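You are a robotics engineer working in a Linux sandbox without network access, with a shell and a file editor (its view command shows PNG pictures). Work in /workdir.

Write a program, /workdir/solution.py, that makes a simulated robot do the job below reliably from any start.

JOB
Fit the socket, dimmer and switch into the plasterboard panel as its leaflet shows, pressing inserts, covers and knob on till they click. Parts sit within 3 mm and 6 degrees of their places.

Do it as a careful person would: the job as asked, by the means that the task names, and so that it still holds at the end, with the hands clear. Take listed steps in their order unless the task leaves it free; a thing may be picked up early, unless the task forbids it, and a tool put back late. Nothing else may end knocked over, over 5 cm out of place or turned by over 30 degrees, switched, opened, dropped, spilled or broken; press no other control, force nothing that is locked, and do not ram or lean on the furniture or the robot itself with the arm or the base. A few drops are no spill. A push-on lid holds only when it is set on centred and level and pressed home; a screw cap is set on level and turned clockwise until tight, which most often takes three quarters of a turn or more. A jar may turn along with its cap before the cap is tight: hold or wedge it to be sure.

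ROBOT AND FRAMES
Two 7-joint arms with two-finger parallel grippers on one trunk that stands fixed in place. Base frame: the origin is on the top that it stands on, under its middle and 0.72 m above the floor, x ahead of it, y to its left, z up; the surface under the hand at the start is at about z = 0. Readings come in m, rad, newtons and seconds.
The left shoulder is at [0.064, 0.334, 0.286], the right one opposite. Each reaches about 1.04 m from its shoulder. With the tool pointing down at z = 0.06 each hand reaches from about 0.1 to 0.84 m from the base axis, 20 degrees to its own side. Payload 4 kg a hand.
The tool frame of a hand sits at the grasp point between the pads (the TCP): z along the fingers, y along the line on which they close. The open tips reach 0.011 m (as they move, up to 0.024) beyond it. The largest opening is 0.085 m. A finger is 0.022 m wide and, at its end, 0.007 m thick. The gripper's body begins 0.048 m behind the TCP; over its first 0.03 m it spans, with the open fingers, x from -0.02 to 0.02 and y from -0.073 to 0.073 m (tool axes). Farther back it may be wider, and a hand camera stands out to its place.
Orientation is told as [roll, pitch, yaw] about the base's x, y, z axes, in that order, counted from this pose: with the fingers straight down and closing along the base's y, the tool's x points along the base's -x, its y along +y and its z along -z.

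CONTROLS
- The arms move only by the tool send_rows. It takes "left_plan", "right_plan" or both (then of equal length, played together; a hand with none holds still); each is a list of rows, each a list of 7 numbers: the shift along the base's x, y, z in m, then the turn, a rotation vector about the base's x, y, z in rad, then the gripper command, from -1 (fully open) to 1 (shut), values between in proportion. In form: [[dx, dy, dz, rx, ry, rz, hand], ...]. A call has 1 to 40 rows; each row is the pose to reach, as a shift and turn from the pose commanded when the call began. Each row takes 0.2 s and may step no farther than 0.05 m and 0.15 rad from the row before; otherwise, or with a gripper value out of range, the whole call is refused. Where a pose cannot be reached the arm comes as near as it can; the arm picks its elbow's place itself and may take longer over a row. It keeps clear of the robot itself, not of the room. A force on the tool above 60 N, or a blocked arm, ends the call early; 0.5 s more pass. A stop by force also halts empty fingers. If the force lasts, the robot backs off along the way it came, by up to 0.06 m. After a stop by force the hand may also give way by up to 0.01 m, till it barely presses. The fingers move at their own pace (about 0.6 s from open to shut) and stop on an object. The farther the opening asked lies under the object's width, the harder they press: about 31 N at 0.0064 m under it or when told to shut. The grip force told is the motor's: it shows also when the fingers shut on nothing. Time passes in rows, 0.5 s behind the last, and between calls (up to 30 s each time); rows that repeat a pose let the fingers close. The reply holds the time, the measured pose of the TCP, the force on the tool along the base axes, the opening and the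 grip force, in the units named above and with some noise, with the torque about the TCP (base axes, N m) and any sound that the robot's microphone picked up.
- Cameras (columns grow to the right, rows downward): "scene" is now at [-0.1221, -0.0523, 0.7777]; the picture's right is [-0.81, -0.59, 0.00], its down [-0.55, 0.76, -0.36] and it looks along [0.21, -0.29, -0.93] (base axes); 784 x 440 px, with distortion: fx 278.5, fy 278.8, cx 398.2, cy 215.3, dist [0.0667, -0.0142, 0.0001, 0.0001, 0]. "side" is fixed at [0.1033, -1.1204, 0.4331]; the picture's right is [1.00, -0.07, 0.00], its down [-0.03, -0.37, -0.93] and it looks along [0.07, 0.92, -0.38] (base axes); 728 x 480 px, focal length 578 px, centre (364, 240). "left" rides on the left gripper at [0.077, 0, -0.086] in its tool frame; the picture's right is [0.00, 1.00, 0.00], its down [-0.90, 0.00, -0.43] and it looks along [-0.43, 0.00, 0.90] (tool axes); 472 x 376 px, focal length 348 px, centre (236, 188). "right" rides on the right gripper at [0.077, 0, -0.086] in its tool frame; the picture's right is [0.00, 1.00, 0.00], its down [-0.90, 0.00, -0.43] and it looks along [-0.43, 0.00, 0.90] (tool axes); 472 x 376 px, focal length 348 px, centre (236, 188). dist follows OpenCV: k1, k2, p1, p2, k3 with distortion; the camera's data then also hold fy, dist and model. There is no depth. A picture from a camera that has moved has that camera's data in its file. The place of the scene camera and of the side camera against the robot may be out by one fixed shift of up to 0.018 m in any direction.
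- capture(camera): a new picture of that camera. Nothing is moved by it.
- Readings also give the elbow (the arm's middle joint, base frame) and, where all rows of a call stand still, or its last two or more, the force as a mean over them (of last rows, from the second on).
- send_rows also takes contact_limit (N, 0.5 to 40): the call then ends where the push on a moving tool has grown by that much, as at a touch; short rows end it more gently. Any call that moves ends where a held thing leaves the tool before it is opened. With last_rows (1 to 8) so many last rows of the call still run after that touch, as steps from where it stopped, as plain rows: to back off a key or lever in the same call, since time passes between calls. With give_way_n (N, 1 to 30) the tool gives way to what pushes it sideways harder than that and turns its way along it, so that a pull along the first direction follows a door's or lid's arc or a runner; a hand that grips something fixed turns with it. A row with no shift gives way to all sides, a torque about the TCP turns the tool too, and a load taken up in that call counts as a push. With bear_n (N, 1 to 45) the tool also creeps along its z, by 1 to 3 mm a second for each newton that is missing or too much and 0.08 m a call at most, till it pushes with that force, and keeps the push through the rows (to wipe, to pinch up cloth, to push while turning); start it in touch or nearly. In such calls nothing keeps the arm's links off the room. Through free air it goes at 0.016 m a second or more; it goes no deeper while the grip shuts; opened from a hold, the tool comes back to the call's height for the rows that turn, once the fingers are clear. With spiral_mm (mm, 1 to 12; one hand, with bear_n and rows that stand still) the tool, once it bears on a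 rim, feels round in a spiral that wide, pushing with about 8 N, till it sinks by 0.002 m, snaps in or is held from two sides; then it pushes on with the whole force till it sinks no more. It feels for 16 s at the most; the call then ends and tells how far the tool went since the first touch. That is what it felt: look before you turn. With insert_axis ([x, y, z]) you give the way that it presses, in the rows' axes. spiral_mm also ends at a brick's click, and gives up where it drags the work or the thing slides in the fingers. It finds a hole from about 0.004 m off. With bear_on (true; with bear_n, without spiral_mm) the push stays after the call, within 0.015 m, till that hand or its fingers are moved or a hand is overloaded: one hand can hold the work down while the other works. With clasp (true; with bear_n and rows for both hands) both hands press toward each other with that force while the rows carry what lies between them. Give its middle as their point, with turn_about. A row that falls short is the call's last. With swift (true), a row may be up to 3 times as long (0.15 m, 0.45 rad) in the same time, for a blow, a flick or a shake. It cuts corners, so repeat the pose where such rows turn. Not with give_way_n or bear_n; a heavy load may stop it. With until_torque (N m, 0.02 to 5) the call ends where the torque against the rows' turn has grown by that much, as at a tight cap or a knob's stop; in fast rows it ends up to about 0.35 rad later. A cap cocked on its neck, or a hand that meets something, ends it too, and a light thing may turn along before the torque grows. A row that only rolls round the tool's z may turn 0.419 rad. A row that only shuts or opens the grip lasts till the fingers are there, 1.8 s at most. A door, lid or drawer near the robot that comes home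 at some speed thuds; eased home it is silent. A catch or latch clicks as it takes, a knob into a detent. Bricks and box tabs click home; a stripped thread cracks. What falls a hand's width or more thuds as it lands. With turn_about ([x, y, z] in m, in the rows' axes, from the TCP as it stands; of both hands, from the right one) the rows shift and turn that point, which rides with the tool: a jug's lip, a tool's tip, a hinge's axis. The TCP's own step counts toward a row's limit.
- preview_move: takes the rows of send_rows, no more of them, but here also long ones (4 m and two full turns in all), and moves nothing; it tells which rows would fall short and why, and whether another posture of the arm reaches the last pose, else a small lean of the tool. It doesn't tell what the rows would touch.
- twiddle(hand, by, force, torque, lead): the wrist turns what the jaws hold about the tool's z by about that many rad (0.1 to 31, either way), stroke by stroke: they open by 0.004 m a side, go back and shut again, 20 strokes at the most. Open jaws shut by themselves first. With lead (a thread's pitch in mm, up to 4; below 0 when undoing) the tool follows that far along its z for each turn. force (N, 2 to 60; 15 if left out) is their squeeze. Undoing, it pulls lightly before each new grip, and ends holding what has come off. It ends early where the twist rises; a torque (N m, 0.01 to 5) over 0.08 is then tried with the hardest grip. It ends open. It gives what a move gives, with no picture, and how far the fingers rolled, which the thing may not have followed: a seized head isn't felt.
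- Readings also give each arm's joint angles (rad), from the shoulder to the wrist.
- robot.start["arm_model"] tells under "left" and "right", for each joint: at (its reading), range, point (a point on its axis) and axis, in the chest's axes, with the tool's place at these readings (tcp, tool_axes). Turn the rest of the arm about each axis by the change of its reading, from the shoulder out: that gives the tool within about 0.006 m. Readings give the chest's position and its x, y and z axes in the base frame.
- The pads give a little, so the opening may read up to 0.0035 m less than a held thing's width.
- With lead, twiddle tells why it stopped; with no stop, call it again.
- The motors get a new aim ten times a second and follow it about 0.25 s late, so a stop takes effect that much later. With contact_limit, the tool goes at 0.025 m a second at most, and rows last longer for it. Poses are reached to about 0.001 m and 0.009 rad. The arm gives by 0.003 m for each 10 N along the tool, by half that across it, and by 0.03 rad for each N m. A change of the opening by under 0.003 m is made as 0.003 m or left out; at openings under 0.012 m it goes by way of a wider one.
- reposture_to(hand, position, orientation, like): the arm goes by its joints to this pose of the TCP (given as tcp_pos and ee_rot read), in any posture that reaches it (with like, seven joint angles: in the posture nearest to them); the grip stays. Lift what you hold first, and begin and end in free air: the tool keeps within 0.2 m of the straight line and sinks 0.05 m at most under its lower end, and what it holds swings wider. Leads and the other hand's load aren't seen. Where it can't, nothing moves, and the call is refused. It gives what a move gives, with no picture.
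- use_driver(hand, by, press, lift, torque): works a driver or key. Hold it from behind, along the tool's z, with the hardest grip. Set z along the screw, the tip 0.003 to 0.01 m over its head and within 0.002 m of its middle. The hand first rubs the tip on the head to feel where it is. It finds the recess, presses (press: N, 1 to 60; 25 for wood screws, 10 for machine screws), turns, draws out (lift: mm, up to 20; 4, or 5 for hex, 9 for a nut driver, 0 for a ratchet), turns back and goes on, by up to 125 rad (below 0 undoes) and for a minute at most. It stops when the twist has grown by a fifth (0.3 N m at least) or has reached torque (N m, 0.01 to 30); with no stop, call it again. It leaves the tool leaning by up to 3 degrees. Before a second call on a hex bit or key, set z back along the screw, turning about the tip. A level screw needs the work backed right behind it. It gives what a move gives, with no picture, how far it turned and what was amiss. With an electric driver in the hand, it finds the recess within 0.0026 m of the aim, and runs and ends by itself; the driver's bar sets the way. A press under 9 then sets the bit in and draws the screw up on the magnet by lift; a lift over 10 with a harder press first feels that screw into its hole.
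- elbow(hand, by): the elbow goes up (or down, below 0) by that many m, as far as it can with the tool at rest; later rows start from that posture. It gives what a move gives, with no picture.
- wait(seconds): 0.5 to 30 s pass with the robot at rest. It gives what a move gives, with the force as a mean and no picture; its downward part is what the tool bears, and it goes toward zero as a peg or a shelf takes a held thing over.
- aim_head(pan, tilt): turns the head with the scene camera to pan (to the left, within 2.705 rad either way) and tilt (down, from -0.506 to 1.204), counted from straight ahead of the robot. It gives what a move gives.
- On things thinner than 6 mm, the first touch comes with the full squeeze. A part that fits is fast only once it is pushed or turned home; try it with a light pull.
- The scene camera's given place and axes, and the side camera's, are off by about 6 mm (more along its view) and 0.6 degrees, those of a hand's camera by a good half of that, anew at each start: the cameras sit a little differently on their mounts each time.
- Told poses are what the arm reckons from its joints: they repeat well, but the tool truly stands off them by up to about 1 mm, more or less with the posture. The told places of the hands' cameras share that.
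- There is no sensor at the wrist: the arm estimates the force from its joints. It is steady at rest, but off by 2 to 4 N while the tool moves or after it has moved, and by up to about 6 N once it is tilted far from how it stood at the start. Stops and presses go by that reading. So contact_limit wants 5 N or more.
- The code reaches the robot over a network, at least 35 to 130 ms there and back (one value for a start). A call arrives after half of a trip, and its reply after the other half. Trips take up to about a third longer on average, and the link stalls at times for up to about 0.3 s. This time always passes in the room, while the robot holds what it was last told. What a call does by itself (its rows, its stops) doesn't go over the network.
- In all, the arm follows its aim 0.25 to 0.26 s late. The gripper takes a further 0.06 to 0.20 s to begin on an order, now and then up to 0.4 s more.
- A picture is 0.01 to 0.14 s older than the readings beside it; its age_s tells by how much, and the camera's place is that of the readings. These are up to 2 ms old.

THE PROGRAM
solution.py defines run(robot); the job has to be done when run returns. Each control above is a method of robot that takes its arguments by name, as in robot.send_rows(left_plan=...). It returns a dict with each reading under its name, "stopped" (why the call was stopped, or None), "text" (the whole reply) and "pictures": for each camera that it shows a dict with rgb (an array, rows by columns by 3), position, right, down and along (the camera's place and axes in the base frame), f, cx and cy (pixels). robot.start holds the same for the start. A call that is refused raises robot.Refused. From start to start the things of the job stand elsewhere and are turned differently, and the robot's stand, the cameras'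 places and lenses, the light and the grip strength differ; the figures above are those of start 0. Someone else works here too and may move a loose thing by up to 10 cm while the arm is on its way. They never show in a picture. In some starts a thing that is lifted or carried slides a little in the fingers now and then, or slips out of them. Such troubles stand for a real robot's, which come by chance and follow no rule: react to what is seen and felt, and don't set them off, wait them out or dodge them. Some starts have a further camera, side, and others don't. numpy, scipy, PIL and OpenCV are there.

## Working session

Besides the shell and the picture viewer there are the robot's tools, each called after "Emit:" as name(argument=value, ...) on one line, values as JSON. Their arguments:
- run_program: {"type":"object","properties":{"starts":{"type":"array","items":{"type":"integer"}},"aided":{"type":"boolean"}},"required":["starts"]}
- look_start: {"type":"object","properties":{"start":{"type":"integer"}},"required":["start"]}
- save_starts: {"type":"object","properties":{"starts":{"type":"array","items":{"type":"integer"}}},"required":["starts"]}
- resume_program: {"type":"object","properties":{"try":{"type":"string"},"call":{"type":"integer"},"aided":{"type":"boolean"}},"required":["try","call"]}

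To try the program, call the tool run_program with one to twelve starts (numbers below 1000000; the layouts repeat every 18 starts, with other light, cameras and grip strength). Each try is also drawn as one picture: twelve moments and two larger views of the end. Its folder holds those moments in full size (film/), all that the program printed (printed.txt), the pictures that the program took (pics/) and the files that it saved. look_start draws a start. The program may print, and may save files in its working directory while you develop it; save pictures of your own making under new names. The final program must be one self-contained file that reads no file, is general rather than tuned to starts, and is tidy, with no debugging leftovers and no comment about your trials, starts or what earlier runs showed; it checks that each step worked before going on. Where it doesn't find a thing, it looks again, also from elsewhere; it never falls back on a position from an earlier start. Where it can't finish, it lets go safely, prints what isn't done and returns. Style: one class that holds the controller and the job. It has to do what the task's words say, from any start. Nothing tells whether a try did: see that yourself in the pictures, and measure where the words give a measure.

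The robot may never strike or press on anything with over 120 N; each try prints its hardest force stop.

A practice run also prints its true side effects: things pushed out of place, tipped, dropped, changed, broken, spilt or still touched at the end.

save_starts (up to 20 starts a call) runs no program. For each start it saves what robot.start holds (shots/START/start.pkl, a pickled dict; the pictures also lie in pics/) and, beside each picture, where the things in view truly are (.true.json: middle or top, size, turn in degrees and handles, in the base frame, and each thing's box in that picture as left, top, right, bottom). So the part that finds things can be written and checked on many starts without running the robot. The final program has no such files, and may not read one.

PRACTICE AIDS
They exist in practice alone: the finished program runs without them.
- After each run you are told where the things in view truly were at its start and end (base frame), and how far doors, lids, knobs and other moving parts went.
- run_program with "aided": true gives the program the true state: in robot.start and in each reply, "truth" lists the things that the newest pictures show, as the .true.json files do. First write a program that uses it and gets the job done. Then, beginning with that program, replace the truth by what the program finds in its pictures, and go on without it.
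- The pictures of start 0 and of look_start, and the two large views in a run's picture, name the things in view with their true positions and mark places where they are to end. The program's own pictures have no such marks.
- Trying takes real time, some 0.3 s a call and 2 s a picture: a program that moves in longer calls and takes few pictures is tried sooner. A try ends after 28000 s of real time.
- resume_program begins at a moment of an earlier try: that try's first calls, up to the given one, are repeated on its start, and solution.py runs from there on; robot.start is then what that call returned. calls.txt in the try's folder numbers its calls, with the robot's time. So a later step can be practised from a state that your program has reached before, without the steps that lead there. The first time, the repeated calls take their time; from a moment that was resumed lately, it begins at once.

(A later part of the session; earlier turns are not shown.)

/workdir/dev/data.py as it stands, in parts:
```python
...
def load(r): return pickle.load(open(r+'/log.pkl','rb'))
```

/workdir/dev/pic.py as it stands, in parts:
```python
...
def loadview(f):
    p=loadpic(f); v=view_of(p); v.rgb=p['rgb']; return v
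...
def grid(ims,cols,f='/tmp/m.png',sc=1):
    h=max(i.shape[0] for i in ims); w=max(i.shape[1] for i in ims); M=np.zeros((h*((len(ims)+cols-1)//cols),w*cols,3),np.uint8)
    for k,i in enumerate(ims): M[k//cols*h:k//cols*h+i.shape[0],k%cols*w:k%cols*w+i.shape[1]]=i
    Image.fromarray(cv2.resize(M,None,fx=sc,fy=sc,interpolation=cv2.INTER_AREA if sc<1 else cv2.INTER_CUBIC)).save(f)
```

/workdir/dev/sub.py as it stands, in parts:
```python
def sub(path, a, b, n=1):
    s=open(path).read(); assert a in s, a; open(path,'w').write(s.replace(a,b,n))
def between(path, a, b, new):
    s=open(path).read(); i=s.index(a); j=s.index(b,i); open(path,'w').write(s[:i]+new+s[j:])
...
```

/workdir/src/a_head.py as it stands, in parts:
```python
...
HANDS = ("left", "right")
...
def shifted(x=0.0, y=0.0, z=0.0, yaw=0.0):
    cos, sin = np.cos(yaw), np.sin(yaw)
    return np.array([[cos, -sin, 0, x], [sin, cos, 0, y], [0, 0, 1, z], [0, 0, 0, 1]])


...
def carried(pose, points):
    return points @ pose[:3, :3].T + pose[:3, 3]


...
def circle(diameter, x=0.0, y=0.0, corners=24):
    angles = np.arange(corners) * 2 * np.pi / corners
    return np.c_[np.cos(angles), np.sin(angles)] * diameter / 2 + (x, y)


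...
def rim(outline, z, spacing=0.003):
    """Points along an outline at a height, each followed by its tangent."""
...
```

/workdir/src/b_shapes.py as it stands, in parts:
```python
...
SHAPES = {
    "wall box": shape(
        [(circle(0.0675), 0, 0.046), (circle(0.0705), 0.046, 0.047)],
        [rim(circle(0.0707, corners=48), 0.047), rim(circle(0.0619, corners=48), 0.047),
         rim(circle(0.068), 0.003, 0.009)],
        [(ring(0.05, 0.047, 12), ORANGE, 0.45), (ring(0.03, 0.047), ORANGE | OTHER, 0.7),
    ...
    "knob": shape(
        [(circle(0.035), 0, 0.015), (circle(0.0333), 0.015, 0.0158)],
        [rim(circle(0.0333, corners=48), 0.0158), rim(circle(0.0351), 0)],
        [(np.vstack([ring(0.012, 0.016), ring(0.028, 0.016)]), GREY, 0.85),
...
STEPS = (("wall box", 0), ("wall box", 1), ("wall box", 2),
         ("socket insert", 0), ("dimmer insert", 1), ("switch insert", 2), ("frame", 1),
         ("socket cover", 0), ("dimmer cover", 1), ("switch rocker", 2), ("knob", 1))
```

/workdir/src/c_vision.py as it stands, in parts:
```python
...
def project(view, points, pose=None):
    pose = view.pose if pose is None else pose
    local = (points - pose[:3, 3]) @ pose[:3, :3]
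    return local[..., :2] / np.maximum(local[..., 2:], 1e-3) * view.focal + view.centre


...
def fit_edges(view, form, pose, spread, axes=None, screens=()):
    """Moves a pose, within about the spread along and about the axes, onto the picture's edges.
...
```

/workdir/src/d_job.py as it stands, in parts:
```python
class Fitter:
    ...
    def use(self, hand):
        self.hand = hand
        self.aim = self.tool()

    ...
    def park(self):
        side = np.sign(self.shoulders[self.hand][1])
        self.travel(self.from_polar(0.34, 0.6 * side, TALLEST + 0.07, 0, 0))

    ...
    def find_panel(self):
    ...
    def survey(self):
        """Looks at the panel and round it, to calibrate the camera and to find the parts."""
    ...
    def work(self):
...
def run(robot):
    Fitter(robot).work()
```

```bash
cd /workdir && sed -n 1,290p src/d_job.py
```

```text
class Fitter:
    """Drives the robot and does the job.  A step that goes wrong raises RuntimeError."""

    def __init__(self, robot):
        self.robot = robot
        self.readings = dict(robot.start)
        self.shoulders = {hand: np.array([*robot.start["arm_model"][hand]["point"][0][:2],
                                          robot.start["chest position"][2]]) for hand in HANDS}
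        self.hand = self.aim = self.panel = self.held = self.last_seen = None
        self.gap = FULL_OPENING
        self.sounds = ""
        self.mount = np.eye(4)
        self.skyline = np.full(MAP_SIZE, TALLEST, np.float32)
        self.loose, self.fitted, self.failed_grasps = [], [], []

    # The arm

    def call(self, control, **arguments):
        reply = control(**arguments)
        self.readings.update(reply)
        self.sounds += str(reply.get("heard") or "")
        return reply

    def tool(self):
        turn = Rotation.from_euler("xyz", self.readings[f"{self.hand}_ee_rot"]).as_rotvec()
        return nudge([*self.readings[f"{self.hand}_tcp_pos"], *turn]) @ DOWN

    def opening(self):
        return self.readings[f"{self.hand}_opening"]

    def gripping(self, part):
        return abs(self.opening() - part.form.width) < 0.003

    def use(self, hand):
        self.hand = hand
        self.aim = self.tool()

    def polar(self, pose):
        """The wrist's radius, bearing and rise from the shoulder; the tool's twist and lean."""
        x, y, rise = pose[:3, 3] - WRIST * pose[:3, 2] - self.shoulders[self.hand]
        bearing = np.arctan2(y, x)
        return np.array([np.hypot(x, y), bearing, rise, wrap(heading(pose) - bearing - np.pi),
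                         np.arcsin(pose[2, 0])])

    def from_polar(self, radius, bearing, rise, twist, lean):
        wrist = self.shoulders[self.hand] + (radius * np.cos(bearing), radius * np.sin(bearing), rise)
        return tool_pose(wrist, bearing + twist + np.pi, lean) @ shifted(z=WRIST)

    def strain(self, pose):
        """How awkward a pose is for the arm; infinite where it is out of reach."""
        radius, bearing, rise, twist, _ = self.polar(pose)
        nearest, farthest = wrist_radii(rise)
        spare = min(radius - nearest, farthest - radius)
        if spare < 0 or abs(twist) > 2.65 or abs(bearing) > 2.3:
            return np.inf
        return 8 * max(0.012 - spare, 0) + 0.01 * twist ** 2 + 0.3 * max(abs(twist) - 2.2, 0)

    def rows(self, poses):
        """The poses as a plan for the hand, with turns that run on past half a circle."""
        rows, last = [], np.zeros(3)
        for pose in poses:
            shift, turn = np.split(offset(self.aim, pose), 2)
            other = turn * (1 - 2 * np.pi / max(np.linalg.norm(turn), 1e-6))
            last = min(turn, other, key=lambda way: np.linalg.norm(way - last))
            rows.append([*shift.tolist(), *last.tolist(), 1 - 2 * self.gap / FULL_OPENING])
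        return {f"{self.hand}_plan": rows}

    def follow(self, poses, **options):
        """Takes the tool through the poses, and tells whether it got to the last."""
        for first in range(0, len(poses), 40):
            batch = poses[first:first + 40]
            stopped = self.call(self.robot.send_rows, **self.rows(batch), **options)["stopped"]
            arrived = not stopped and within(self.tool(), batch[-1], 0.004, 0.05)
            pushing = not stopped and "contact_limit" in options
            self.aim = batch[-1] if arrived or pushing else self.tool()
            if self.held and ("left the tool" in str(stopped) or not self.gripping(self.held)):
                self.held, self.last_seen = None, self.aim
                raise RuntimeError("it slipped out of the fingers")
            if not arrived:
                return False
        return True

    def straight(self, goal, stride=0.02, **options):
        step = offset(self.aim, goal)
        count = int(max(np.linalg.norm(step[:3]) / stride, np.linalg.norm(step[3:]) / 0.1)) + 1
        poses = [moved(self.aim, step * row / count) for row in range(1, count + 1)]
        return self.follow([*poses, goal], **options)

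    def rise(self, height):
        self.straight(raised(self.aim, height), 0.01)

    def lower(self, height, force=7, stride=0.002):
        """Goes straight down to a height, and tells whether it got there without that push."""
        return self.straight(raised(self.aim, height - self.aim[2, 3]), stride, contact_limit=force)

    def line_up(self, goal, point):
        """Goes to a pose nearby, then corrects the yaw and the place of a point in the tool frame."""
        if not self.straight(goal, 0.004, contact_limit=8):
            raise RuntimeError("something is in the way")
        for _ in range(3):
            miss = offset(self.tool() @ point, goal @ point) * (1, 1, 1, 0, 0, 1)
            if np.linalg.norm(miss[:2]) < 0.00025 and abs(miss[2]) < 0.0006 and abs(miss[5]) < 0.006:
                return
            self.aim = moved(goal, -0.6 * miss)
            self.straight(goal)

    def set_gap(self, gap):
        self.gap = min(gap, FULL_OPENING)
        self.follow([self.aim, self.aim])

    def leg(self, start, end):
        """Poses, a row apart, between two sets of polar coordinates."""
        for count in itertools.count(1, 2):
            shares = np.linspace(0, 1, count + 1)
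            shares = (shares + shares ** 2 * (3 - 2 * shares)) / 2
            poses = [self.from_polar(*(start + share * (end - start))) for share in shares]
            if all(within(*pair, 0.04, 0.13) for pair in zip(poses, poses[1:])):
                return poses[1:]

    def route(self, start, goal):
        """Poses that lead up, round the shoulder as low as is safe, and down to the goal."""
        points = hand_points(self.opening())
        if self.held:
            points = np.vstack([points, carried(self.held.pose, self.held.form.edges[:, :3])])
        ends = [self.polar(pose) for pose in (start, goal)]
        for level, margin in ((0.115, 0.016), (0.115, 0.004), (0.14, 0.016), (0.18, 0.016),
                              (0.23, 0.016), (TALLEST + 0.02, 0.0)):
            tops = [end.copy() for end in ends]
            for top, pose in zip(tops, (start, goal)):
                top[2] += max(level - carried(pose, points)[:, 2].min(), 0)
                top[0] = np.clip(top[0], *wrist_radii(top[2]))
            crossing, heights = self.leg(*tops), self.obstacles(margin)
            if all(clearance(heights, carried(pose, points)) > 0.012 for pose in crossing):
                break
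        return [*self.leg(ends[0], tops[0]), *crossing, *self.leg(tops[1], ends[1]), goal]

    def travel(self, goal):
        if self.follow(self.route(self.aim, goal)):
            return
        if not self.readings["stopped"]:
            self.call(self.robot.elbow, hand=self.hand, by=0.3)
            if self.follow(self.route(self.aim, goal)):
                return
        raise RuntimeError("the arm did not get there")

    def feasible(self, poses):
        """Whether the robot says that the arm can go from where it is through these poses."""
        path = [pose for ends in zip([self.aim, *poses], poses) for pose in self.route(*ends)]
        some = path[::-(len(path) // 40 + 1)][::-1]
        return "every row is in reach" in self.call(self.robot.preview_move, **self.rows(some))["text"]

    def park(self):
        side = np.sign(self.shoulders[self.hand][1])
        self.travel(self.from_polar(0.34, 0.6 * side, TALLEST + 0.07, 0, 0))

    # Looking

    def look(self):
        """A view from the hand's camera, with the fingers blanked out."""
        view = view_of(self.call(self.robot.capture, camera=self.hand)["pictures"][self.hand])
        view.pose = view.told @ self.mount
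        fingers = np.zeros_like(view.colours)
        for solid in finger_solids(self.opening()):
            pixels = project(view, carried(self.tool(), corners(solid)))
            cv2.fillConvexPoly(fingers, cv2.convexHull(np.int32(pixels)), 1)
        view.colours[cv2.dilate(fingers, np.ones((21, 21))) > 0] = 0
        return view

    def look_at(self, point, distance, lean=0.3, twist=None):
        """A view of a point from about that far, lean and twist; None if the arm can't give one."""
        heights, points = self.obstacles(0.02), hand_points(FULL_OPENING)
        weight, twist = (0.2, self.polar(self.aim)[3] / 2) if twist is None else (1, twist)
        standoff = shifted(0.33 * distance - 0.077, 0, 0.086 - 0.944 * distance)
        options = []
        for yaw, tilt in itertools.product(np.arange(24) * np.pi / 12, np.arange(-1, 5) * 0.15):
            pose = tool_pose(point, yaw, tilt) @ standoff
            cost = self.strain(pose) + 2 * abs(tilt - lean) + weight * abs(self.polar(pose)[3] - twist)
            if cost < np.inf and clearance(heights, carried(pose, points)) > 0.01:
                options.append((cost, pose))
        for _, pose in sorted(options, key=lambda option: option[0])[:5]:
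            if self.feasible([pose]):
                self.travel(pose)
                return self.look()
        return None

    def overviews(self):
        """Views of the bench from the head as it stands, then turned, then from the hands."""
        for pan in (None, -1.0, 0.0, 1.0):
            if pan is not None:
                self.call(self.robot.aim_head, pan=pan, tilt=1.1)
            yield view_of(self.call(self.robot.capture, camera="scene")["pictures"]["scene"])
        for hand, x, y in itertools.product(HANDS, (0.25, 0.5), (0.0, 0.25, 0.5)):
            self.use(hand)
            view = self.look_at((x, y * np.sign(self.shoulders[hand][1]), 0), 0.5)
            self.park()
            if view:
                yield view

    def find_panel(self):
        for view in self.overviews():
            for pose in sightings(view, PANEL):
                fit = fit_edges(view, PANEL, pose, (0.006, 0.006, 0.001, 0.001, 0.001, 0.04))
                if fit and fit.support > 0.55:
                    self.panel = shifted(*fit.pose[:2, 3], 0, heading(fit.pose))
                    return
        raise RuntimeError("the panel was not found")

    def round_panel(self, radius, count):
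        return np.c_[circle(2 * radius, *self.panel[:2, 3], corners=count), np.zeros(count)]

    def survey(self):
        """Looks at the panel and round it, to calibrate the camera and to find the parts."""
        requests = [(point, 0.44) for point in self.round_panel(0.25, 7)]
        requests += [(self.panel[:3, 3], *angle) for angle in (
            (0.36, 0.0, 2.2), (0.27, 0.3, 0.8), (0.36, 0.3, -0.8), (0.27, 0.0, -2.2))]
        views = []
        for request in requests:
            view = self.look_at(*request)
            if view:
                carve(self.skyline, view)
                views.append(view)
        self.calibrate(views)
        self.skyline[:] = TALLEST
        for view in views:
            view.pose = view.told @ self.mount
            self.take_stock(view)

    def calibrate(self, views):
        """Finds together the panel's pose and how the camera sits on its mount."""
        spread = (0.008, 0.008, 0.005, 0.01, 0.01, 0.025)
        fits = [(view, fit_edges(view, PANEL, self.panel, spread)) for view in views]
        fits = [(view, fit) for view, fit in fits if fit and fit.support > 0.6 and len(fit.points) > 80]
        if len(fits) < 3:
            raise RuntimeError("the panel was not seen well enough")
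        scale = np.array([0.005] * 3 + [0.008] * 3 + [0.05, 0.05, 0.2])

        def poses(values):
            return nudge(values[:6]), self.panel @ shifted(*values[6:8], yaw=values[8])

        def misses(values):
            mount, panel = poses(values)
            return np.concatenate([values / scale, *(
                ((project(view, carried(panel, fit.points), view.told @ mount) - fit.pixels)
                 * fit.normals).sum(axis=1) for view, fit in fits)])

        self.mount, self.panel = poses(least_squares(misses, 0 * scale, x_scale=0.01, loss="soft_l1").x)

    def take_stock(self, view):
        """Brings the map and the list of loose parts up to date with a view."""
        carve(self.skyline, view)
        self.loose = [part for part in self.loose if np.mean(
            colours_at(view, carried(part.pose, part.form.spots[0][0])) & WOOD) < 0.7]
        to_panel = np.linalg.inv(self.panel)
        for kind in dict(STEPS[len(self.fitted):]):
            form = SHAPES[kind]
            for fit in detections(view, form):
                if all(abs(carried(to_panel, fit.pose[:3, 3])[:2]) < (0.17, 0.08)):
                    continue
                rivals = [part for part in self.loose if within(part.pose, fit.pose, 0.03, 4)]
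                if all(part.form is form or part.merit < fit.merit for part in rivals):
                    self.forget(*rivals)
                    self.loose.append(thing(form, fit.pose, merit=fit.merit, view=view))

    def forget(self, *parts):
        self.loose = [part for part in self.loose if all(part is not gone for gone in parts)]

    def assembly(self):
        """The panel, once it is found, and the parts fitted to it."""
        return [] if self.panel is None else [thing(PANEL, self.panel), *self.fitted]

    def obstacles(self, margin, without=None):
        """A map of heights, widened by the margin: known things by their shape, others as carved."""
        parts = self.assembly() + self.loose
        unknown = np.where(cv2.dilate(relief(parts), disc(0.012)) > 0, 0, self.skyline)
        unknown = cv2.morphologyEx(unknown, cv2.MORPH_OPEN, disc(0.008))
        known = relief([part for part in parts if part is not without])
        return cv2.dilate(np.maximum(known, unknown), disc(margin))

    def find(self, form):
        """Looks about, first where a part was lost, till a loose one of that shape is known."""
        points = [self.panel[:3, 3], *self.round_panel(0.22, 7), *self.round_panel(0.42, 10)]
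        if self.last_seen is not None:
            points.insert(0, self.last_seen[:3, 3] * (1, 1, 0))
        while not any(part.form is form for part in self.loose):
            if not points:
                raise RuntimeError("it was not found")
            view = self.look_at(points.pop(0), 0.38)
            if view:
                self.take_stock(view)
```

```bash
cd /workdir && sed -n 290,560p src/d_job.py; cat dev/tail.py; cat dev/build.sh; cat dev/sub.py
```

```text
    def measure(self, view, part):
        """Corrects the pose of a loose part from a view, and tells whether the view shows it."""
        spread = (0.002, 0.002, 0.0003, 0.002, 0.002, 0.03 if part.form.period else 1e-4)
        fit = fit_edges(view, part.form, part.pose, spread)
        if fit is None or fit.support < 0.72:
            return False
        part.pose, part.view = fit.pose, view
        return True

    def measure_held(self, view):
        """Corrects the pose of the part in the fingers from a view."""
        tool, form = self.tool(), self.held.form
        axes = shifted(*carried(tool, np.array([0, 0, fingertip(form.width)])), heading(tool))
        for spread in ((0.0015, 0.0005, 0.001, 0.005, 0.02, 0.01),
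                       (0.006, 0.001, 0.006, 0.02, 0.15, 0.03)):
            fit = fit_edges(view, form, tool @ self.held.pose, spread, axes)
            if fit and fit.support > 0.72:
                self.held.pose = np.linalg.inv(tool) @ fit.pose
                return
        raise RuntimeError("it was not seen in the fingers")

    def drift(self, view, guides, seat, part):
        """The small move from where the guides are thought to be to where a view shows them.

        The part is one that stands in front of them.  With too little in sight, there is no move.
        """
        edges = np.vstack([np.c_[carried(guide.pose, guide.form.edges[:, :3]),
                                 guide.form.edges[:, 3:] @ guide.pose[:3, :3].T] for guide in guides])
        fit = fit_edges(view, SimpleNamespace(edges=edges, solids=()), np.eye(4),
                        (0.0007, 0.0007, 0.0002, 0.001, 0.001, 0.004), seat, [*self.assembly(), part])
        return fit.pose if fit and fit.support > 0.6 and len(fit.points) > 60 else np.eye(4)

    # Planning

    def maps(self, without=None):
        return [self.obstacles(margin, without) for margin in (0.004, 0.012)]

    def effort(self, tool, maps, points):
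        """A cost for working at a pose: for the arm's reach and for things in the hand's way."""
        strain = self.strain(tool) + self.strain(raised(tool, 0.065))
        if strain == np.inf:
            return strain
        tight, roomy = (max(-clearance(heights, carried(tool, points)), 0) for heights in maps)
        return strain + 4 * (tight > 0.001) + 20 * tight + 0.3 * (roomy > 0.001) + 2 * roomy

    def free_spots(self, part, turns=(0,)):
        """Poses on the bare bench, well within reach, where a part can be put down."""
        heights = self.obstacles(0.028, without=part)
        outline = part.form.edges[:, :3] * (1, 1, 0)
        spots = [shifted(x, y, 0, heading(part.pose) + turn)
                 for radius in (0.16, 0.22, 0.28, 0.34) for x, y, _ in self.round_panel(radius, 24)
                 if 0.3 < np.linalg.norm(self.shoulders[self.hand][:2] - (x, y)) < 0.6 for turn in turns]
        return [spot for spot in spots if clearance(heights, carried(spot, outline)) > -0.01]

    def plans(self, part, seat):
        """The ways to take a part to its seat or, at a price, to a free spot for a better grip."""
        form, maps = part.form, self.maps(part)
        opened, closed = (hand_points(min(form.width + play, FULL_OPENING)) for play in (0.018, 0.006))
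        seats = [seat @ shifted(yaw=turn) for turn in form.fits]
        spots = self.free_spots(part)[:12]
        standoff = max(form.floor + 0.003 - form.home - form.grip, 0)
        for turn, lean, shift in itertools.product(form.turns, LEANS, form.shifts):
            grasp = grasp_pose(form, form.grip, turn, lean, shift)
            tool = part.pose @ grasp
            cost = self.effort(tool, maps, opened) + 1.5 * abs(lean) + 10 * abs(shift)
            if cost == np.inf:
                continue
            cost -= 0.3 * within(self.aim, raised(tool, form.hover), 0.012, 0.2)
            cost += 2 * sum(within(tool, failed, 0.015, 0.3) for failed in self.failed_grasps)
            for goal in seats if abs(lean) < 0.36 else ():
                turning = abs(wrap(heading(goal) - heading(part.pose))) * (3 if form.period else 0.1)
                extra = self.effort(raised(goal @ grasp, standoff), maps, closed) + turning
                yield SimpleNamespace(cost=cost + extra, part=part, grasp=grasp, goal=goal, final=True)
            for goal in spots:
                extra = self.effort(goal @ grasp, maps, closed) + 2
                yield SimpleNamespace(cost=cost + extra, part=part, grasp=grasp, goal=goal, final=False)

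    def choose(self, form, seat):
        """The best plan for any loose part of that shape."""
        self.find(form)
        plans = [plan for part in self.loose if part.form is form
                 for plan in self.plans(part, seat) if plan.cost < np.inf]
        for plan in sorted(plans, key=lambda plan: plan.cost)[:40]:
            if self.feasible([plan.part.pose @ plan.grasp, plan.goal @ plan.grasp]):
                return plan
        raise RuntimeError("it is out of reach")

    # Handling

    def approach(self, form, seat):
        """Brings the open hand over a part, following it if it has moved; returns the plan."""
        view = None
        for _ in range(7):
            plan = self.choose(form, seat)
            hover = raised(plan.part.pose @ plan.grasp, form.hover)
            if view and plan.part.view is view and within(self.aim, hover, 0.012, 0.2):
                return plan
            self.gap = FULL_OPENING
            self.travel(hover)
            view = self.look()
            self.take_stock(view)
            if any(part is plan.part for part in self.loose) and not self.measure(view, plan.part):
                self.forget(plan.part)
                self.last_seen = plan.part.pose
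        raise RuntimeError("it was not where it had been seen")

    def pick_up(self, plan):
        part, form = plan.part, plan.part.form
        tips = shifted(z=fingertip(form.width))
        self.gap = min(form.width + 0.018, FULL_OPENING)
        self.failed_grasps.append(part.pose @ plan.grasp)
        self.last_seen = part.pose
        for height in (form.height - form.grip + 0.003, 0.0):
            self.line_up(raised(part.pose @ plan.grasp, height), tips)
            if not self.measure(self.look(), part):
                self.forget(part)
                raise RuntimeError("it was not between the fingers")
        self.forget(part)
        self.set_gap(0.0)
        if not self.gripping(part):
            raise RuntimeError("the fingers did not close on it")
        self.failed_grasps.pop()
        self.skyline[cv2.dilate(relief([part]), disc(0.012)) > 0] = 0
        self.held = thing(form, np.linalg.inv(plan.grasp), origin=part.pose)
        self.rise(0.03)

    def sight(self, seat):
        """From over the seat, measures the held part and its place; returns the seat as seen."""
        form = self.held.form
        for _ in range(3):
            before = self.held.pose
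            self.travel(raised(seat @ np.linalg.inv(before), form.entry + 0.018))
            view = self.look()
            self.measure_held(view)
            if within(before, self.held.pose, 0.002, 0.04):
                break
        guides = [part for part in self.fitted if part.form is SHAPES.get(form.guide)] or self.assembly()
        return self.drift(view, guides, seat, thing(form, self.tool() @ self.held.pose)) @ seat

    def lower_in(self, seat):
        """Lowers the held part into its seat till it or the fingers touch; tells if it went in."""
        form, goal = self.held.form, seat @ np.linalg.inv(self.held.pose)
        inside = goal[2, 3] + form.mouth - min(0.003, 0.4 * form.mouth)
        self.line_up(raised(goal, form.mouth + 0.003), self.held.pose)
        self.lower(goal[2, 3] - 0.004)
        if self.tool()[2, 3] > inside:
            self.follow([self.aim] * 5, bear_n=10, spiral_mm=4, insert_axis=[0, 0, -1])
            self.lower(goal[2, 3] - 0.004)
        return self.tool()[2, 3] < inside

    def let_go(self):
        form, self.held = self.held.form, None
        self.set_gap(form.width + 0.007)

    def regrip(self, form, seat):
        """Takes a part that rests in its seat so high up that it can go home in the fingers."""
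        maps, points = self.maps(), hand_points(form.width + 0.006)
        grasp = min((grasp_pose(form, form.regrip, turn, lean) for turn in SQUARE for lean in LEANS),
                    key=lambda grasp: self.effort(raised(seat @ grasp, 0.002), maps, points) + 3 * abs(grasp[2, 0]))
        self.travel(raised(seat @ grasp, 0.03))
        self.line_up(raised(seat @ grasp, 0.002), shifted(z=fingertip(form.width)))
        self.lower(self.aim[2, 3] - 0.012, stride=0.001)
        self.rise(fingertip(form.width) - fingertip(self.opening()) + 0.0025)
        self.set_gap(0.0)
        if not self.gripping(thing(form, seat)):
            raise RuntimeError("the fingers did not close on it again")
        self.held = thing(form, np.linalg.inv(grasp), origin=seat)

    def press_home(self):
        for force in (22, 30, 38):
            if "snap" not in self.sounds:
                self.lower(self.aim[2, 3] - 0.03, force, 0.0015)
        return "snap" in self.sounds

    def put_in(self, nominal):
        form = self.held.form
        self.sounds = ""
        for _ in range(3):
            seat = self.sight(nominal)
            if self.lower_in(seat):
                break
            self.rise(form.entry + 0.01 - form.mouth)
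        else:
            raise RuntimeError("it did not go in")
        if form.regrip and "snap" not in self.sounds:
            self.let_go()
            self.rise(0.03)
            self.regrip(form, seat)
        clicked = not form.clicks or self.press_home()
        self.let_go()
        self.rise(0.045)
        self.set_gap(FULL_OPENING)
        self.inspect(thing(form, nominal), clicked)

    def inspect(self, part, clicked):
        """Counts a part as fitted if it clicked, where it should, and a view shows it in place."""
        view, form = self.look(), part.form
        seat = self.drift(view, self.assembly(), part.pose, part) @ part.pose
        spread = (0.0015, 0.0015, 0.002, 0.02, 0.02, 0.02 if form.period else 1e-4)
        fit = fit_edges(view, form, seat, spread, screens=self.assembly())
        self.last_seen = part.pose
        if fit is None or fit.support < 0.6:
            raise RuntimeError("it was not seen in its place")
        if not clicked or not within(fit.pose, seat, 0.0028, 0.08):
            self.loose.append(thing(form, fit.pose, merit=2, view=view))
            raise RuntimeError("it is not home")
        self.fitted.append(part)

    def put_down(self, spot):
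        form, goal = self.held.form, spot @ np.linalg.inv(self.held.pose)
        self.travel(raised(goal, 0.03))
        self.lower(goal[2, 3] - 0.003)
        self.let_go()
        self.rise(form.height + 0.02)
        self.loose.append(thing(form, spot, merit=2, view=None))

    def recover(self):
        """Frees the hand after a step has gone wrong, and puts down what it holds."""
        if not self.held:
            self.set_gap(self.opening() + 0.008 if self.opening() > 0.02 else self.gap)
        self.rise(max(0.16 - self.aim[2, 3], 0))
        if self.held:
            part = thing(self.held.form, self.tool() @ self.held.pose)
            maps, points = self.maps(), hand_points(part.form.width + 0.006)
            grasp = np.linalg.inv(self.held.pose)
            spots = [self.held.origin, *self.free_spots(part, SQUARE)]
            self.put_down(min(spots, key=lambda spot: self.effort(spot @ grasp, maps, points)))

    # The job

    def fit(self, kind, gang):
        form = SHAPES[kind]
        for _ in range(6):
            try:
                if self.held:
                    self.recover()
                plan = self.approach(form, self.panel @ shifted(GANGS[gang], 0, form.home))
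                self.pick_up(plan)
                if plan.final:
                    self.put_in(plan.goal)
                    return True
                self.put_down(plan.goal)
            except (RuntimeError, self.robot.Refused) as trouble:
                print(f"{kind}: {trouble}")
                self.recover()
        return False

    def work(self):
        for hand in HANDS:
            self.use(hand)
            self.park()
        self.find_panel()
        self.use(min(HANDS, key=lambda hand: np.linalg.norm(self.shoulders[hand] - self.panel[:3, 3])))
        self.survey()
        for step in STEPS:
            if not self.fit(*step):
                break
        self.park()
        if len(self.fitted) < len(STEPS):
            print("Not fitted:", ", ".join(kind for kind, _ in STEPS[len(self.fitted):]))


def run(robot):
    Fitter(robot).work()


# ---- dev logging
import functools, time as _time, traceback, pickle
np.set_printoptions(precision=1, suppress=True, linewidth=220)
_log = open("log.txt", "w", buffering=1)
def L(*a): print(*a, file=_log)
def _mm(p): return f"{p[:3, 3] * 1000} {np.degrees(heading(p)):.1f}"
def _d(a, b):
    o = offset(a, b); return f"{o[:3]*1000} {np.round(o[3:]*1000)}"
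def _name(form): return next((k for k, v in SHAPES.items() if v is form), "panel")
def _wrap(name, after=None, before=None):
    orig = getattr(Fitter, name)
    @functools.wraps(orig)
    def f(s, *a, **k):
        pre = before(s, *a, **k) if before else None
        r = orig(s, *a, **k)
        if after: after(s, r, pre, *a, **k)
        return r
    setattr(Fitter, name, f)
_n = [0, 0]
def _call(s, r, pre, control, **k):
    _n[0] += 1
    if "camera" in k: _n[1] += 1
    opts = {x: y for x, y in k.items() if not x.endswith("_plan")}
    if r.get("stopped") or r.get("heard"):
        L(f"   #{_n[0]} t={r['time']:.0f}", opts, "z=%.1f tip=%.1f" % (s.tool()[2, 3] * 1000, 1000 * carried(s.tool(), np.array([[x, 0, fingertip(s.opening())] for x in (-0.011, 0.011)]))[:, 2].min()), "F", r.get(s.hand + "_ft_force"), "w", s.opening(), str(r.get("stopped")).split("): ")[-1][:40], r.get("heard") or "")
_wrap("call", _call)
def _follow(s, r, pre, poses, **k):
    if not r and not s.readings["stopped"]: L("   SHORT", _d(s.tool(), poses[-1]), np.round(s.polar(poses[-1]), 2).tolist(), s.readings[s.hand + "_joint angles"], "F", s.readings[s.hand + "_ft_force"], s.readings["text"][-200:].replace("\n", " | "))
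_wrap("follow", _follow)
_wrap("travel", lambda s, r, pre, g: L(f"  travel #{_n[0]}", _mm(g), np.round(s.polar(g), 2).tolist(), "j", np.round(s.readings[s.hand + "_joint angles"], 1)))
_wrap("route", lambda s, r, pre, a, b: setattr(s, "_top", max(p[2, 3] for p in r)))
_wrap("feasible", lambda s, r, pre, p: r or L("  infeasible", [np.round(s.polar(q), 2).tolist() for q in p], s.readings["text"].split("(", 1)[-1][:120].replace("\n", " ")))
_wrap("calibrate", lambda s, r, pre, v: L("calibrated", s.hand, len(v), _mm(s.panel), _d(np.eye(4), s.mount)))
def _survey(s, r, pre):
    L("loose", [(_name(p.form), *np.round(p.pose[:2, 3] * 1000).tolist()) for p in s.loose])
    pickle.dump(dict(hand=s.hand, shoulders=s.shoulders, panel=s.panel, mount=s.mount, skyline=s.skyline.astype(np.float16), aim=s.aim, loose=[(_name(p.form), p.pose) for p in s.loose]), open("state.pkl", "wb"))
    cv2.imwrite(f"map_{s.hand}.png", np.uint8(np.clip(s.obstacles(0.0) / 0.28, 0, 1) ** 0.6 * 255)[::-1, ::-1])
_wrap("survey", _survey)
_wrap("choose", lambda s, r, pre, *a: L("  plan", _name(r.part.form), _mm(r.part.pose), "cost %.2f" % r.cost, "turn %.0f lean %.2f" % (np.degrees(heading(r.grasp)), np.arcsin(r.grasp[2, 0])), "final" if r.final else ("RELAY", _mm(r.goal))))
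_wrap("fit", lambda s, r, pre, *a: L("==", a, r, "t=%.0f" % s.readings["time"], f"#{_n[0]}"), lambda s, *a: L("== start", a))
_wrap("measure", lambda s, r, pre, v, p: L("  measure", r, _d(pre, p.pose), "sup %.2f" % _last[0]), lambda s, v, p: p.pose)
_wrap("measure_held", lambda s, r, pre, v: L("  held", _d(s.tool() @ pre, s.tool() @ s.held.pose), "sup %.2f" % _last[0], "top %.2f" % s._top), lambda s, v: s.held.pose)
_wrap("drift", lambda s, r, pre, v, g, seat, o: L("  drift", len(g), _d(seat, r @ seat), "sup %.2f n %d" % tuple(_last[:2])))
_wrap("lower_in", lambda s, r, pre, seat: L("  lower_in", r, _d(seat, s.tool() @ s.held.pose)))
_wrap("press_home", lambda s, r, pre: L("  pressed", r, "sank %.1f" % ((pre - s.tool()[2, 3]) * 1000)), lambda s: s.tool()[2, 3])
_wrap("inspect", lambda s, r, pre, p, c: L("  inspect", _d(p.pose, _last[2]), "sup %.2f n %d" % tuple(_last[:2])))
_wrap("recover", None, lambda s: L("  RECOVER", f"#{_n[0]} pic {_n[1]}", "held" if s.held else "", "w", s.opening(), _mm(s.tool()), "sup %.2f" % _last[0], traceback.format_exc().strip().split("\n")[-1]))
_last = [0, 0, None]
_fit_edges = fit_edges
def fit_edges(*a, **k):
    r = _fit_edges(*a, **k)
    _last[:] = (r.support, len(r.points), r.pose) if r else (-1, 0, None)
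    return r
#!/bin/bash
cd /workdir
cat src/a_head.py src/b_shapes.py src/c_vision.py src/d_job.py > solution.py
[ "$1" = final ] || cat dev/tail.py >> solution.py
python -c "import ast;ast.parse(open('solution.py').read())" && wc -l solution.py
def sub(path, a, b, n=1):
    s=open(path).read(); assert a in s, a; open(path,'w').write(s.replace(a,b,n))
def between(path, a, b, new):
    s=open(path).read(); i=s.index(a); j=s.index(b,i); open(path,'w').write(s[:i]+new+s[j:])
A,B,C,D,T='src/a_head.py','src/b_shapes.py','src/c_vision.py','src/d_job.py','dev/tail.py'
```

```bash
cd /workdir && cat dev/pic.py; ls runs/019_start0 | head -20; grep -n -A40 "start ('knob" runs/019_start0/log.txt | cut -c1-200 | head -70; ls runs/019_start0/pics | tail -20
```

```text
import sys,json,glob
from PIL import Image
exec(''.join(open(f'/workdir/src/{n}.py').read() for n in('a_head','b_shapes','c_vision','d_job')))
np.set_printoptions(precision=2,suppress=True,linewidth=200)
def loadpic(f):
    p=json.load(open(f[:-4]+'.json')); p['rgb']=np.array(Image.open(f).convert('RGB')); return p
def loadview(f):
    p=loadpic(f); v=view_of(p); v.rgb=p['rgb']; return v
PAL=np.zeros((128,3),np.uint8)
for k,c in{WOOD:(190,160,110),PALE:(255,255,255),DARK:(70,70,70),GREEN:(0,200,0),ORANGE:(255,90,0),BLUE:(0,0,255),OTHER:(255,0,255)}.items(): PAL[k]=c
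def grid(ims,cols,f='/tmp/m.png',sc=1):
    h=max(i.shape[0] for i in ims); w=max(i.shape[1] for i in ims); M=np.zeros((h*((len(ims)+cols-1)//cols),w*cols,3),np.uint8)
    for k,i in enumerate(ims): M[k//cols*h:k//cols*h+i.shape[0],k%cols*w:k%cols*w+i.shape[1]]=i
    Image.fromarray(cv2.resize(M,None,fx=sc,fy=sc,interpolation=cv2.INTER_AREA if sc<1 else cv2.INTER_CUBIC)).save(f)
calls.txt
film
film.png
log.txt
map_right.png
pics
printed.txt
solution.py
state.pkl
183:== start ('knob', 1)
184-  plan knob [ 320.6 -637.3   -0. ] 0.0 cost 2.81 turn -90 lean -0.48 ('RELAY', '[259.4 -60.4   0. ] 0.0')
185-  travel #341 [ 320.6 -626.6   91.4] -90.0 [0.3, -0.53, 0.08, 2.1, -0.48] j [-0.6  0.5 -0.   2.3  1.4  0.4  0.8]
186-  measure False [0. 0. 0.] [0. 0. 0.] sup 0.68
187-  travel #344 [ 286.3 -637.3  274.8] 180.0 [0.34, -1.16, 0.28, 1.16, 0.3] j [-1.4  0.1 -0.2  1.9 -0.3  1.   1.3]
188-  plan knob [ 320.2 -637.3   -0. ] -0.0 cost 0.22 turn 180 lean -0.14 final
189-  travel #347 [ 323.4 -637.3   90.3] 180.0 [0.43, -0.79, 0.11, 0.79, -0.14] j [-1.   0.6 -0.3  1.8  0.3  0.8  0.5]
190-  plan knob [ 320.4 -637.4   -0.1] -0.0 cost -0.08 turn 180 lean -0.14 final
191-  measure False [0. 0. 0.] [0. 0. 0.] sup 0.00
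192-  RECOVER #354 pic 68  w 0.0529 [ 323.5 -637.    43.5] 179.7 sup 0.00 RuntimeError: it was not between the fingers
193-  travel #358 [ 287.2 -628.5  274.8] 165.0 [0.31, -1.1, 0.28, 0.84, 0.3] j [-1.4  0.1 -0.3  2.  -0.2  0.9  1. ]
194-  plan knob [ 391.5 -678.5    0. ] 0.0 cost 0.56 turn -90 lean -0.28 final
195-  travel #361 [ 391.5 -672.1   91.1] -90.0 [0.42, -0.66, 0.1, 2.23, -0.28] j [-0.9  0.6 -0.4  1.9  0.8  0.6  1.5]
196-  plan knob [ 391.7 -679.3    0.1] -0.0 cost 0.21 turn -90 lean -0.21 final
197-  measure True [-0.1  0.5  0.1] [ 0. -0.  0.] sup 0.75
198-  measure False [0. 0. 0.] [0. 0. 0.] sup 0.68
199-  RECOVER #368 pic 72  w 0.0529 [ 391.6 -673.8   30.1] -90.2 sup 0.68 RuntimeError: it was not between the fingers
200-  travel #372 [ 367.4 -655.   274.8] 135.0 [0.36, -0.82, 0.28, 0.03, 0.3] j [-1.   0.2 -0.2  1.8  0.   0.8 -0. ]
201-  plan knob [ 391.7 -679.    -0. ] -0.0 cost 0.59 turn -113 lean -0.35 final
202-  travel #375 [ 394.7 -671.6   91.4] -112.5 [0.45, -0.58, 0.1, 1.75, -0.35] j [-0.8  0.7 -0.3  1.8  0.8  0.8  1.1]
203-  plan knob [ 392.5 -679.2    0.1] 0.0 cost 0.29 turn -113 lean -0.35 final
204-  measure True [-0.5  0.3  0.1] [-0. -0.  0.] sup 0.76
205-  measure True [ 0.2 -0.   0.1] [-0. -0.  0.] sup 0.75
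206-  travel #387 [ 262.4 -273.   133.3] -112.5 [0.29, 0.57, 0.14, 0.61, -0.35] j [ 0.   0.4 -0.7  2.3  0.5  1.   0.1]
207-  held [-0.7 -0.7 -0.2] [-6.  3.  0.] sup 0.97 top 0.15
208-  drift 11 [0.1 0.1 0.1] [0. 1. 2.] sup 0.91 n 370
209-   #391 t=622 {'contact_limit': 7} z=105.2 tip=79.6 F [-2.8, -0.8, 1.0] w 0.0348 the force on the tool changed by as much 
210-  lower_in True [ 0.  -0.   0.6] [-5. -6. -2.]
211-   #392 t=624 {'contact_limit': 22} z=103.4 tip=77.8 F [-1.7, -1.5, -0.9] w 0.0348 the force on the tool changed by as much snap
212-  pressed True sank 1.8
213-  drift 11 [ 0.2 -0.4 -0. ] [-0.  0.  1.] sup 0.86 n 531
214-  inspect [0.4 0.2 0.3] [-3. -1.  1.] sup 0.88 n 63
215-== ('knob', 1) True t=629 #396
216-  travel #397 [ 340.6 -522.   326.1] 145.6 [0.34, -0.6, 0.35, 0.0, 0.0] j [-0.7  0.1 -0.1  1.7  0.   1.3 -0. ]
400_right.json
400_right.png
403_right.json
403_right.png
406_right.json
406_right.png
410_right.json
410_right.png
415_right.json
415_right.png
418_right.json
418_right.png
421_right.json
421_right.png
426_right.json
426_right.png
431_right.json
431_right.png
439_right.json
439_right.png
```

```bash
cd /workdir && cat > /tmp/k.py <<'E'
exec(open('dev/pic.py').read())
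import pickle
st=pickle.load(open('runs/019_start0/state.pkl','rb'))
fs=sorted(glob.glob('runs/019_start0/pics/*_right.png'))[-11:]
print(fs)
form=SHAPES['knob']; ims=[]
for f in fs[:10]:
    v=loadview(f); v.pose=v.told@st['mount']
    for P in (shifted(.3204,-.6374,0),shifted(.392,-.679,0)):
        fit=fit_edges(v,form,P,(0.002,0.002,0.0003,0.002,0.002,1e-4))
        if fit and fit.support>0.4:
            c=project(v,carried(fit.pose,np.array([0,0,0.008]))).astype(int)
            im=cv2.resize(v.rgb,None,fx=3,fy=3,interpolation=cv2.INTER_CUBIC)
            for p in fit.pixels: cv2.circle(im,tuple(np.int32((p+0.5)*3)),2,(255,0,0),-1)
            im=np.pad(im,((200,200),(200,200),(0,0)))
            ims.append(im[c[1]*3+200-170:c[1]*3+200+170,c[0]*3+200-170:c[0]*3+200+170]); print(f,fit.support,len(fit.points))
grid(ims,4)
E
python /tmp/k.py
```

```text
['runs/019_start0/pics/395_right.png', 'runs/019_start0/pics/400_right.png', 'runs/019_start0/pics/403_right.png', 'runs/019_start0/pics/406_right.png', 'runs/019_start0/pics/410_right.png', 'runs/019_start0/pics/415_right.png', 'runs/019_start0/pics/418_right.png', 'runs/019_start0/pics/421_right.png', 'runs/019_start0/pics/426_right.png', 'runs/019_start0/pics/431_right.png', 'runs/019_start0/pics/439_right.png']
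runs/019_start0/pics/395_right.png 0.75 36
runs/019_start0/pics/400_right.png 0.75 54
runs/019_start0/pics/403_right.png 0.726027397260274 53
runs/019_start0/pics/406_right.png 0.726027397260274 53
runs/019_start0/pics/410_right.png 0.6712328767123288 49
runs/019_start0/pics/415_right.png 1.0 66
runs/019_start0/pics/418_right.png 0.7638888888888888 55
runs/019_start0/pics/421_right.png 0.7638888888888888 55
runs/019_start0/pics/426_right.png 0.7638888888888888 55
```

View /tmp/m.png

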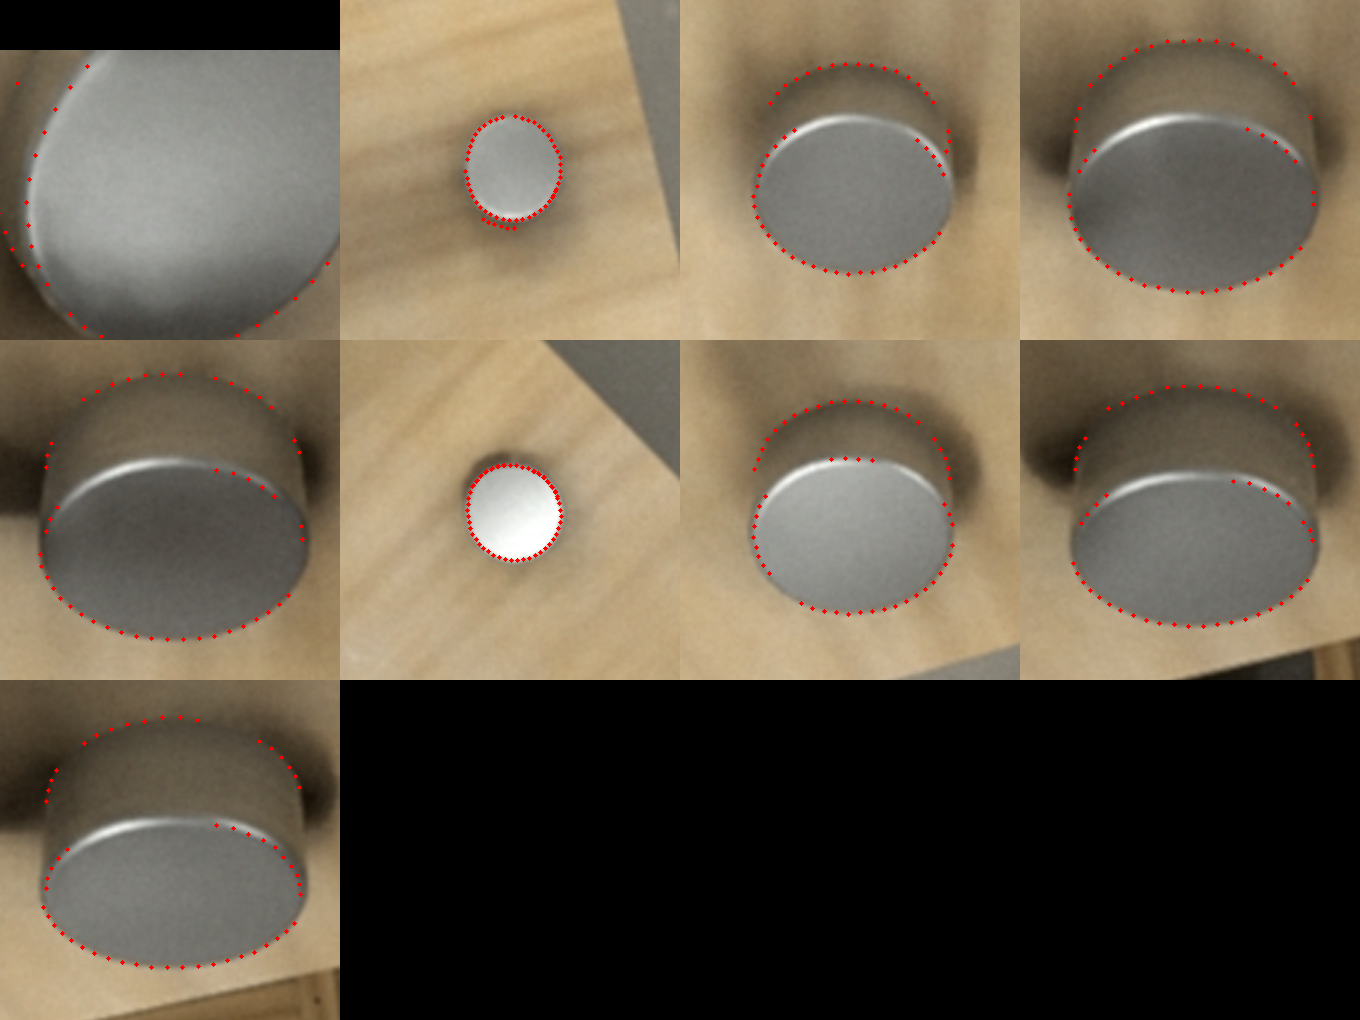

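```bash
cd /workdir && python - <<'E'
exec(open('dev/sub.py').read())
sub(B,'''        [(circle(0.035), 0, 0.015), (circle(0.0333), 0.015, 0.0158)],
        [rim(circle(0.0333, corners=48), 0.0158), rim(circle(0.0351), 0)],''','''        [(circle(0.035), 0, 0.0152)],
        [rim(circle(0.0349, corners=48), 0.0152), rim(circle(0.0351, corners=16), 0, 0.01)],''')
E
python /tmp/k.py
```

```text
['runs/019_start0/pics/395_right.png', 'runs/019_start0/pics/400_right.png', 'runs/019_start0/pics/403_right.png', 'runs/019_start0/pics/406_right.png', 'runs/019_start0/pics/410_right.png', 'runs/019_start0/pics/415_right.png', 'runs/019_start0/pics/418_right.png', 'runs/019_start0/pics/421_right.png', 'runs/019_start0/pics/426_right.png', 'runs/019_start0/pics/431_right.png', 'runs/019_start0/pics/439_right.png']
runs/019_start0/pics/395_right.png 0.6923076923076923 27
runs/019_start0/pics/400_right.png 0.6545454545454545 36
runs/019_start0/pics/403_right.png 0.7857142857142857 44
runs/019_start0/pics/406_right.png 0.75 42
runs/019_start0/pics/410_right.png 0.6785714285714286 38
runs/019_start0/pics/415_right.png 0.7254901960784313 37
runs/019_start0/pics/418_right.png 0.8214285714285714 46
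runs/019_start0/pics/421_right.png 0.75 42
runs/019_start0/pics/426_right.png 0.6964285714285714 39
```

View /tmp/m.png

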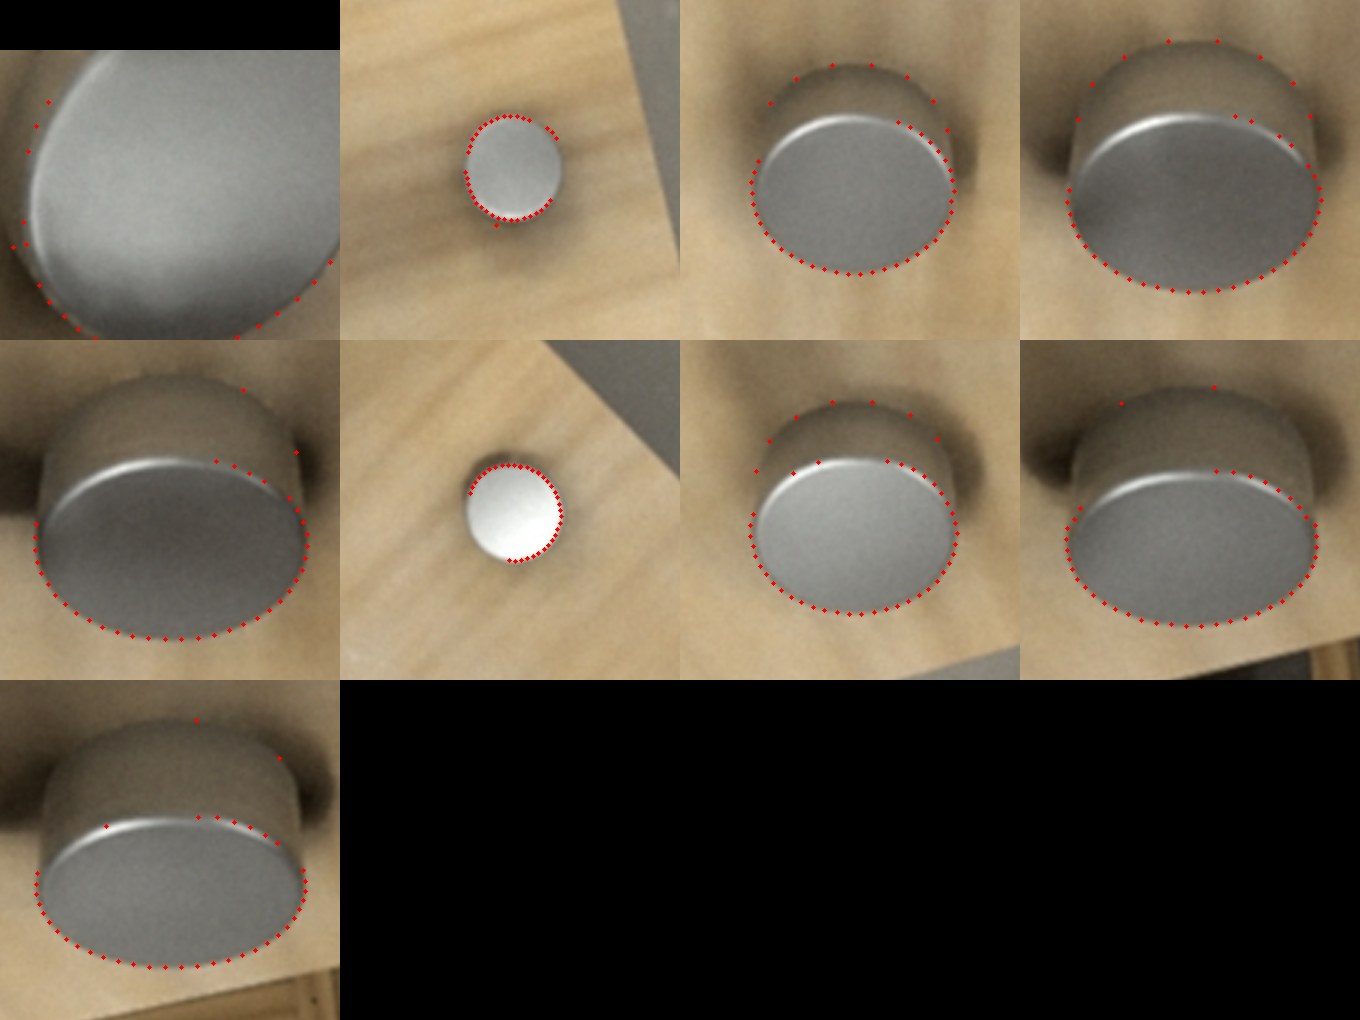

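```bash
cd /workdir && python - <<'E'
exec(open('dev/sub.py').read())
sub(B,'''        [(circle(0.035), 0, 0.0152)],
        [rim(circle(0.0349, corners=48), 0.0152), rim(circle(0.0351, corners=16), 0, 0.01)],''','''        [(circle(0.035), 0, 0.015), (circle(0.0333), 0.015, 0.0158)],
        [rim(circle(0.0336, corners=48), 0.0158), rim(circle(0.0351), 0)],''')
sub(D,'''        if fit is None or fit.support < 0.72:
            return False
        part.pose, part.view''','''        if fit is None or fit.support < 0.55:
            return False
        part.pose, part.view''')
between(D,'''    def work(self):''','''def run(robot)''','''    def work(self):
        try:
            for hand in HANDS:
                self.use(hand)
                self.park()
            self.find_panel()
            self.use(min(HANDS, key=lambda hand: np.linalg.norm(self.shoulders[hand] - self.panel[:3, 3])))
            self.survey()
            for step in STEPS:
                if not self.fit(*step):
                    break
            self.park()
        except (RuntimeError, self.robot.Refused) as trouble:
            print(trouble)
        if len(self.fitted) < len(STEPS):
            print("Not fitted:", ", ".join(kind for kind, _ in STEPS[len(self.fitted):]))


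''')
E
python /tmp/k.py | tail -9; dev/build.sh
```

```text
runs/019_start0/pics/395_right.png 0.8333333333333334 40
runs/019_start0/pics/400_right.png 0.75 54
runs/019_start0/pics/403_right.png 0.7945205479452054 58
runs/019_start0/pics/406_right.png 0.8082191780821918 59
runs/019_start0/pics/410_right.png 0.7397260273972602 54
runs/019_start0/pics/415_right.png 1.0 66
runs/019_start0/pics/418_right.png 0.875 63
runs/019_start0/pics/421_right.png 0.8333333333333334 60
runs/019_start0/pics/426_right.png 0.7916666666666666 57
1161 solution.py
```

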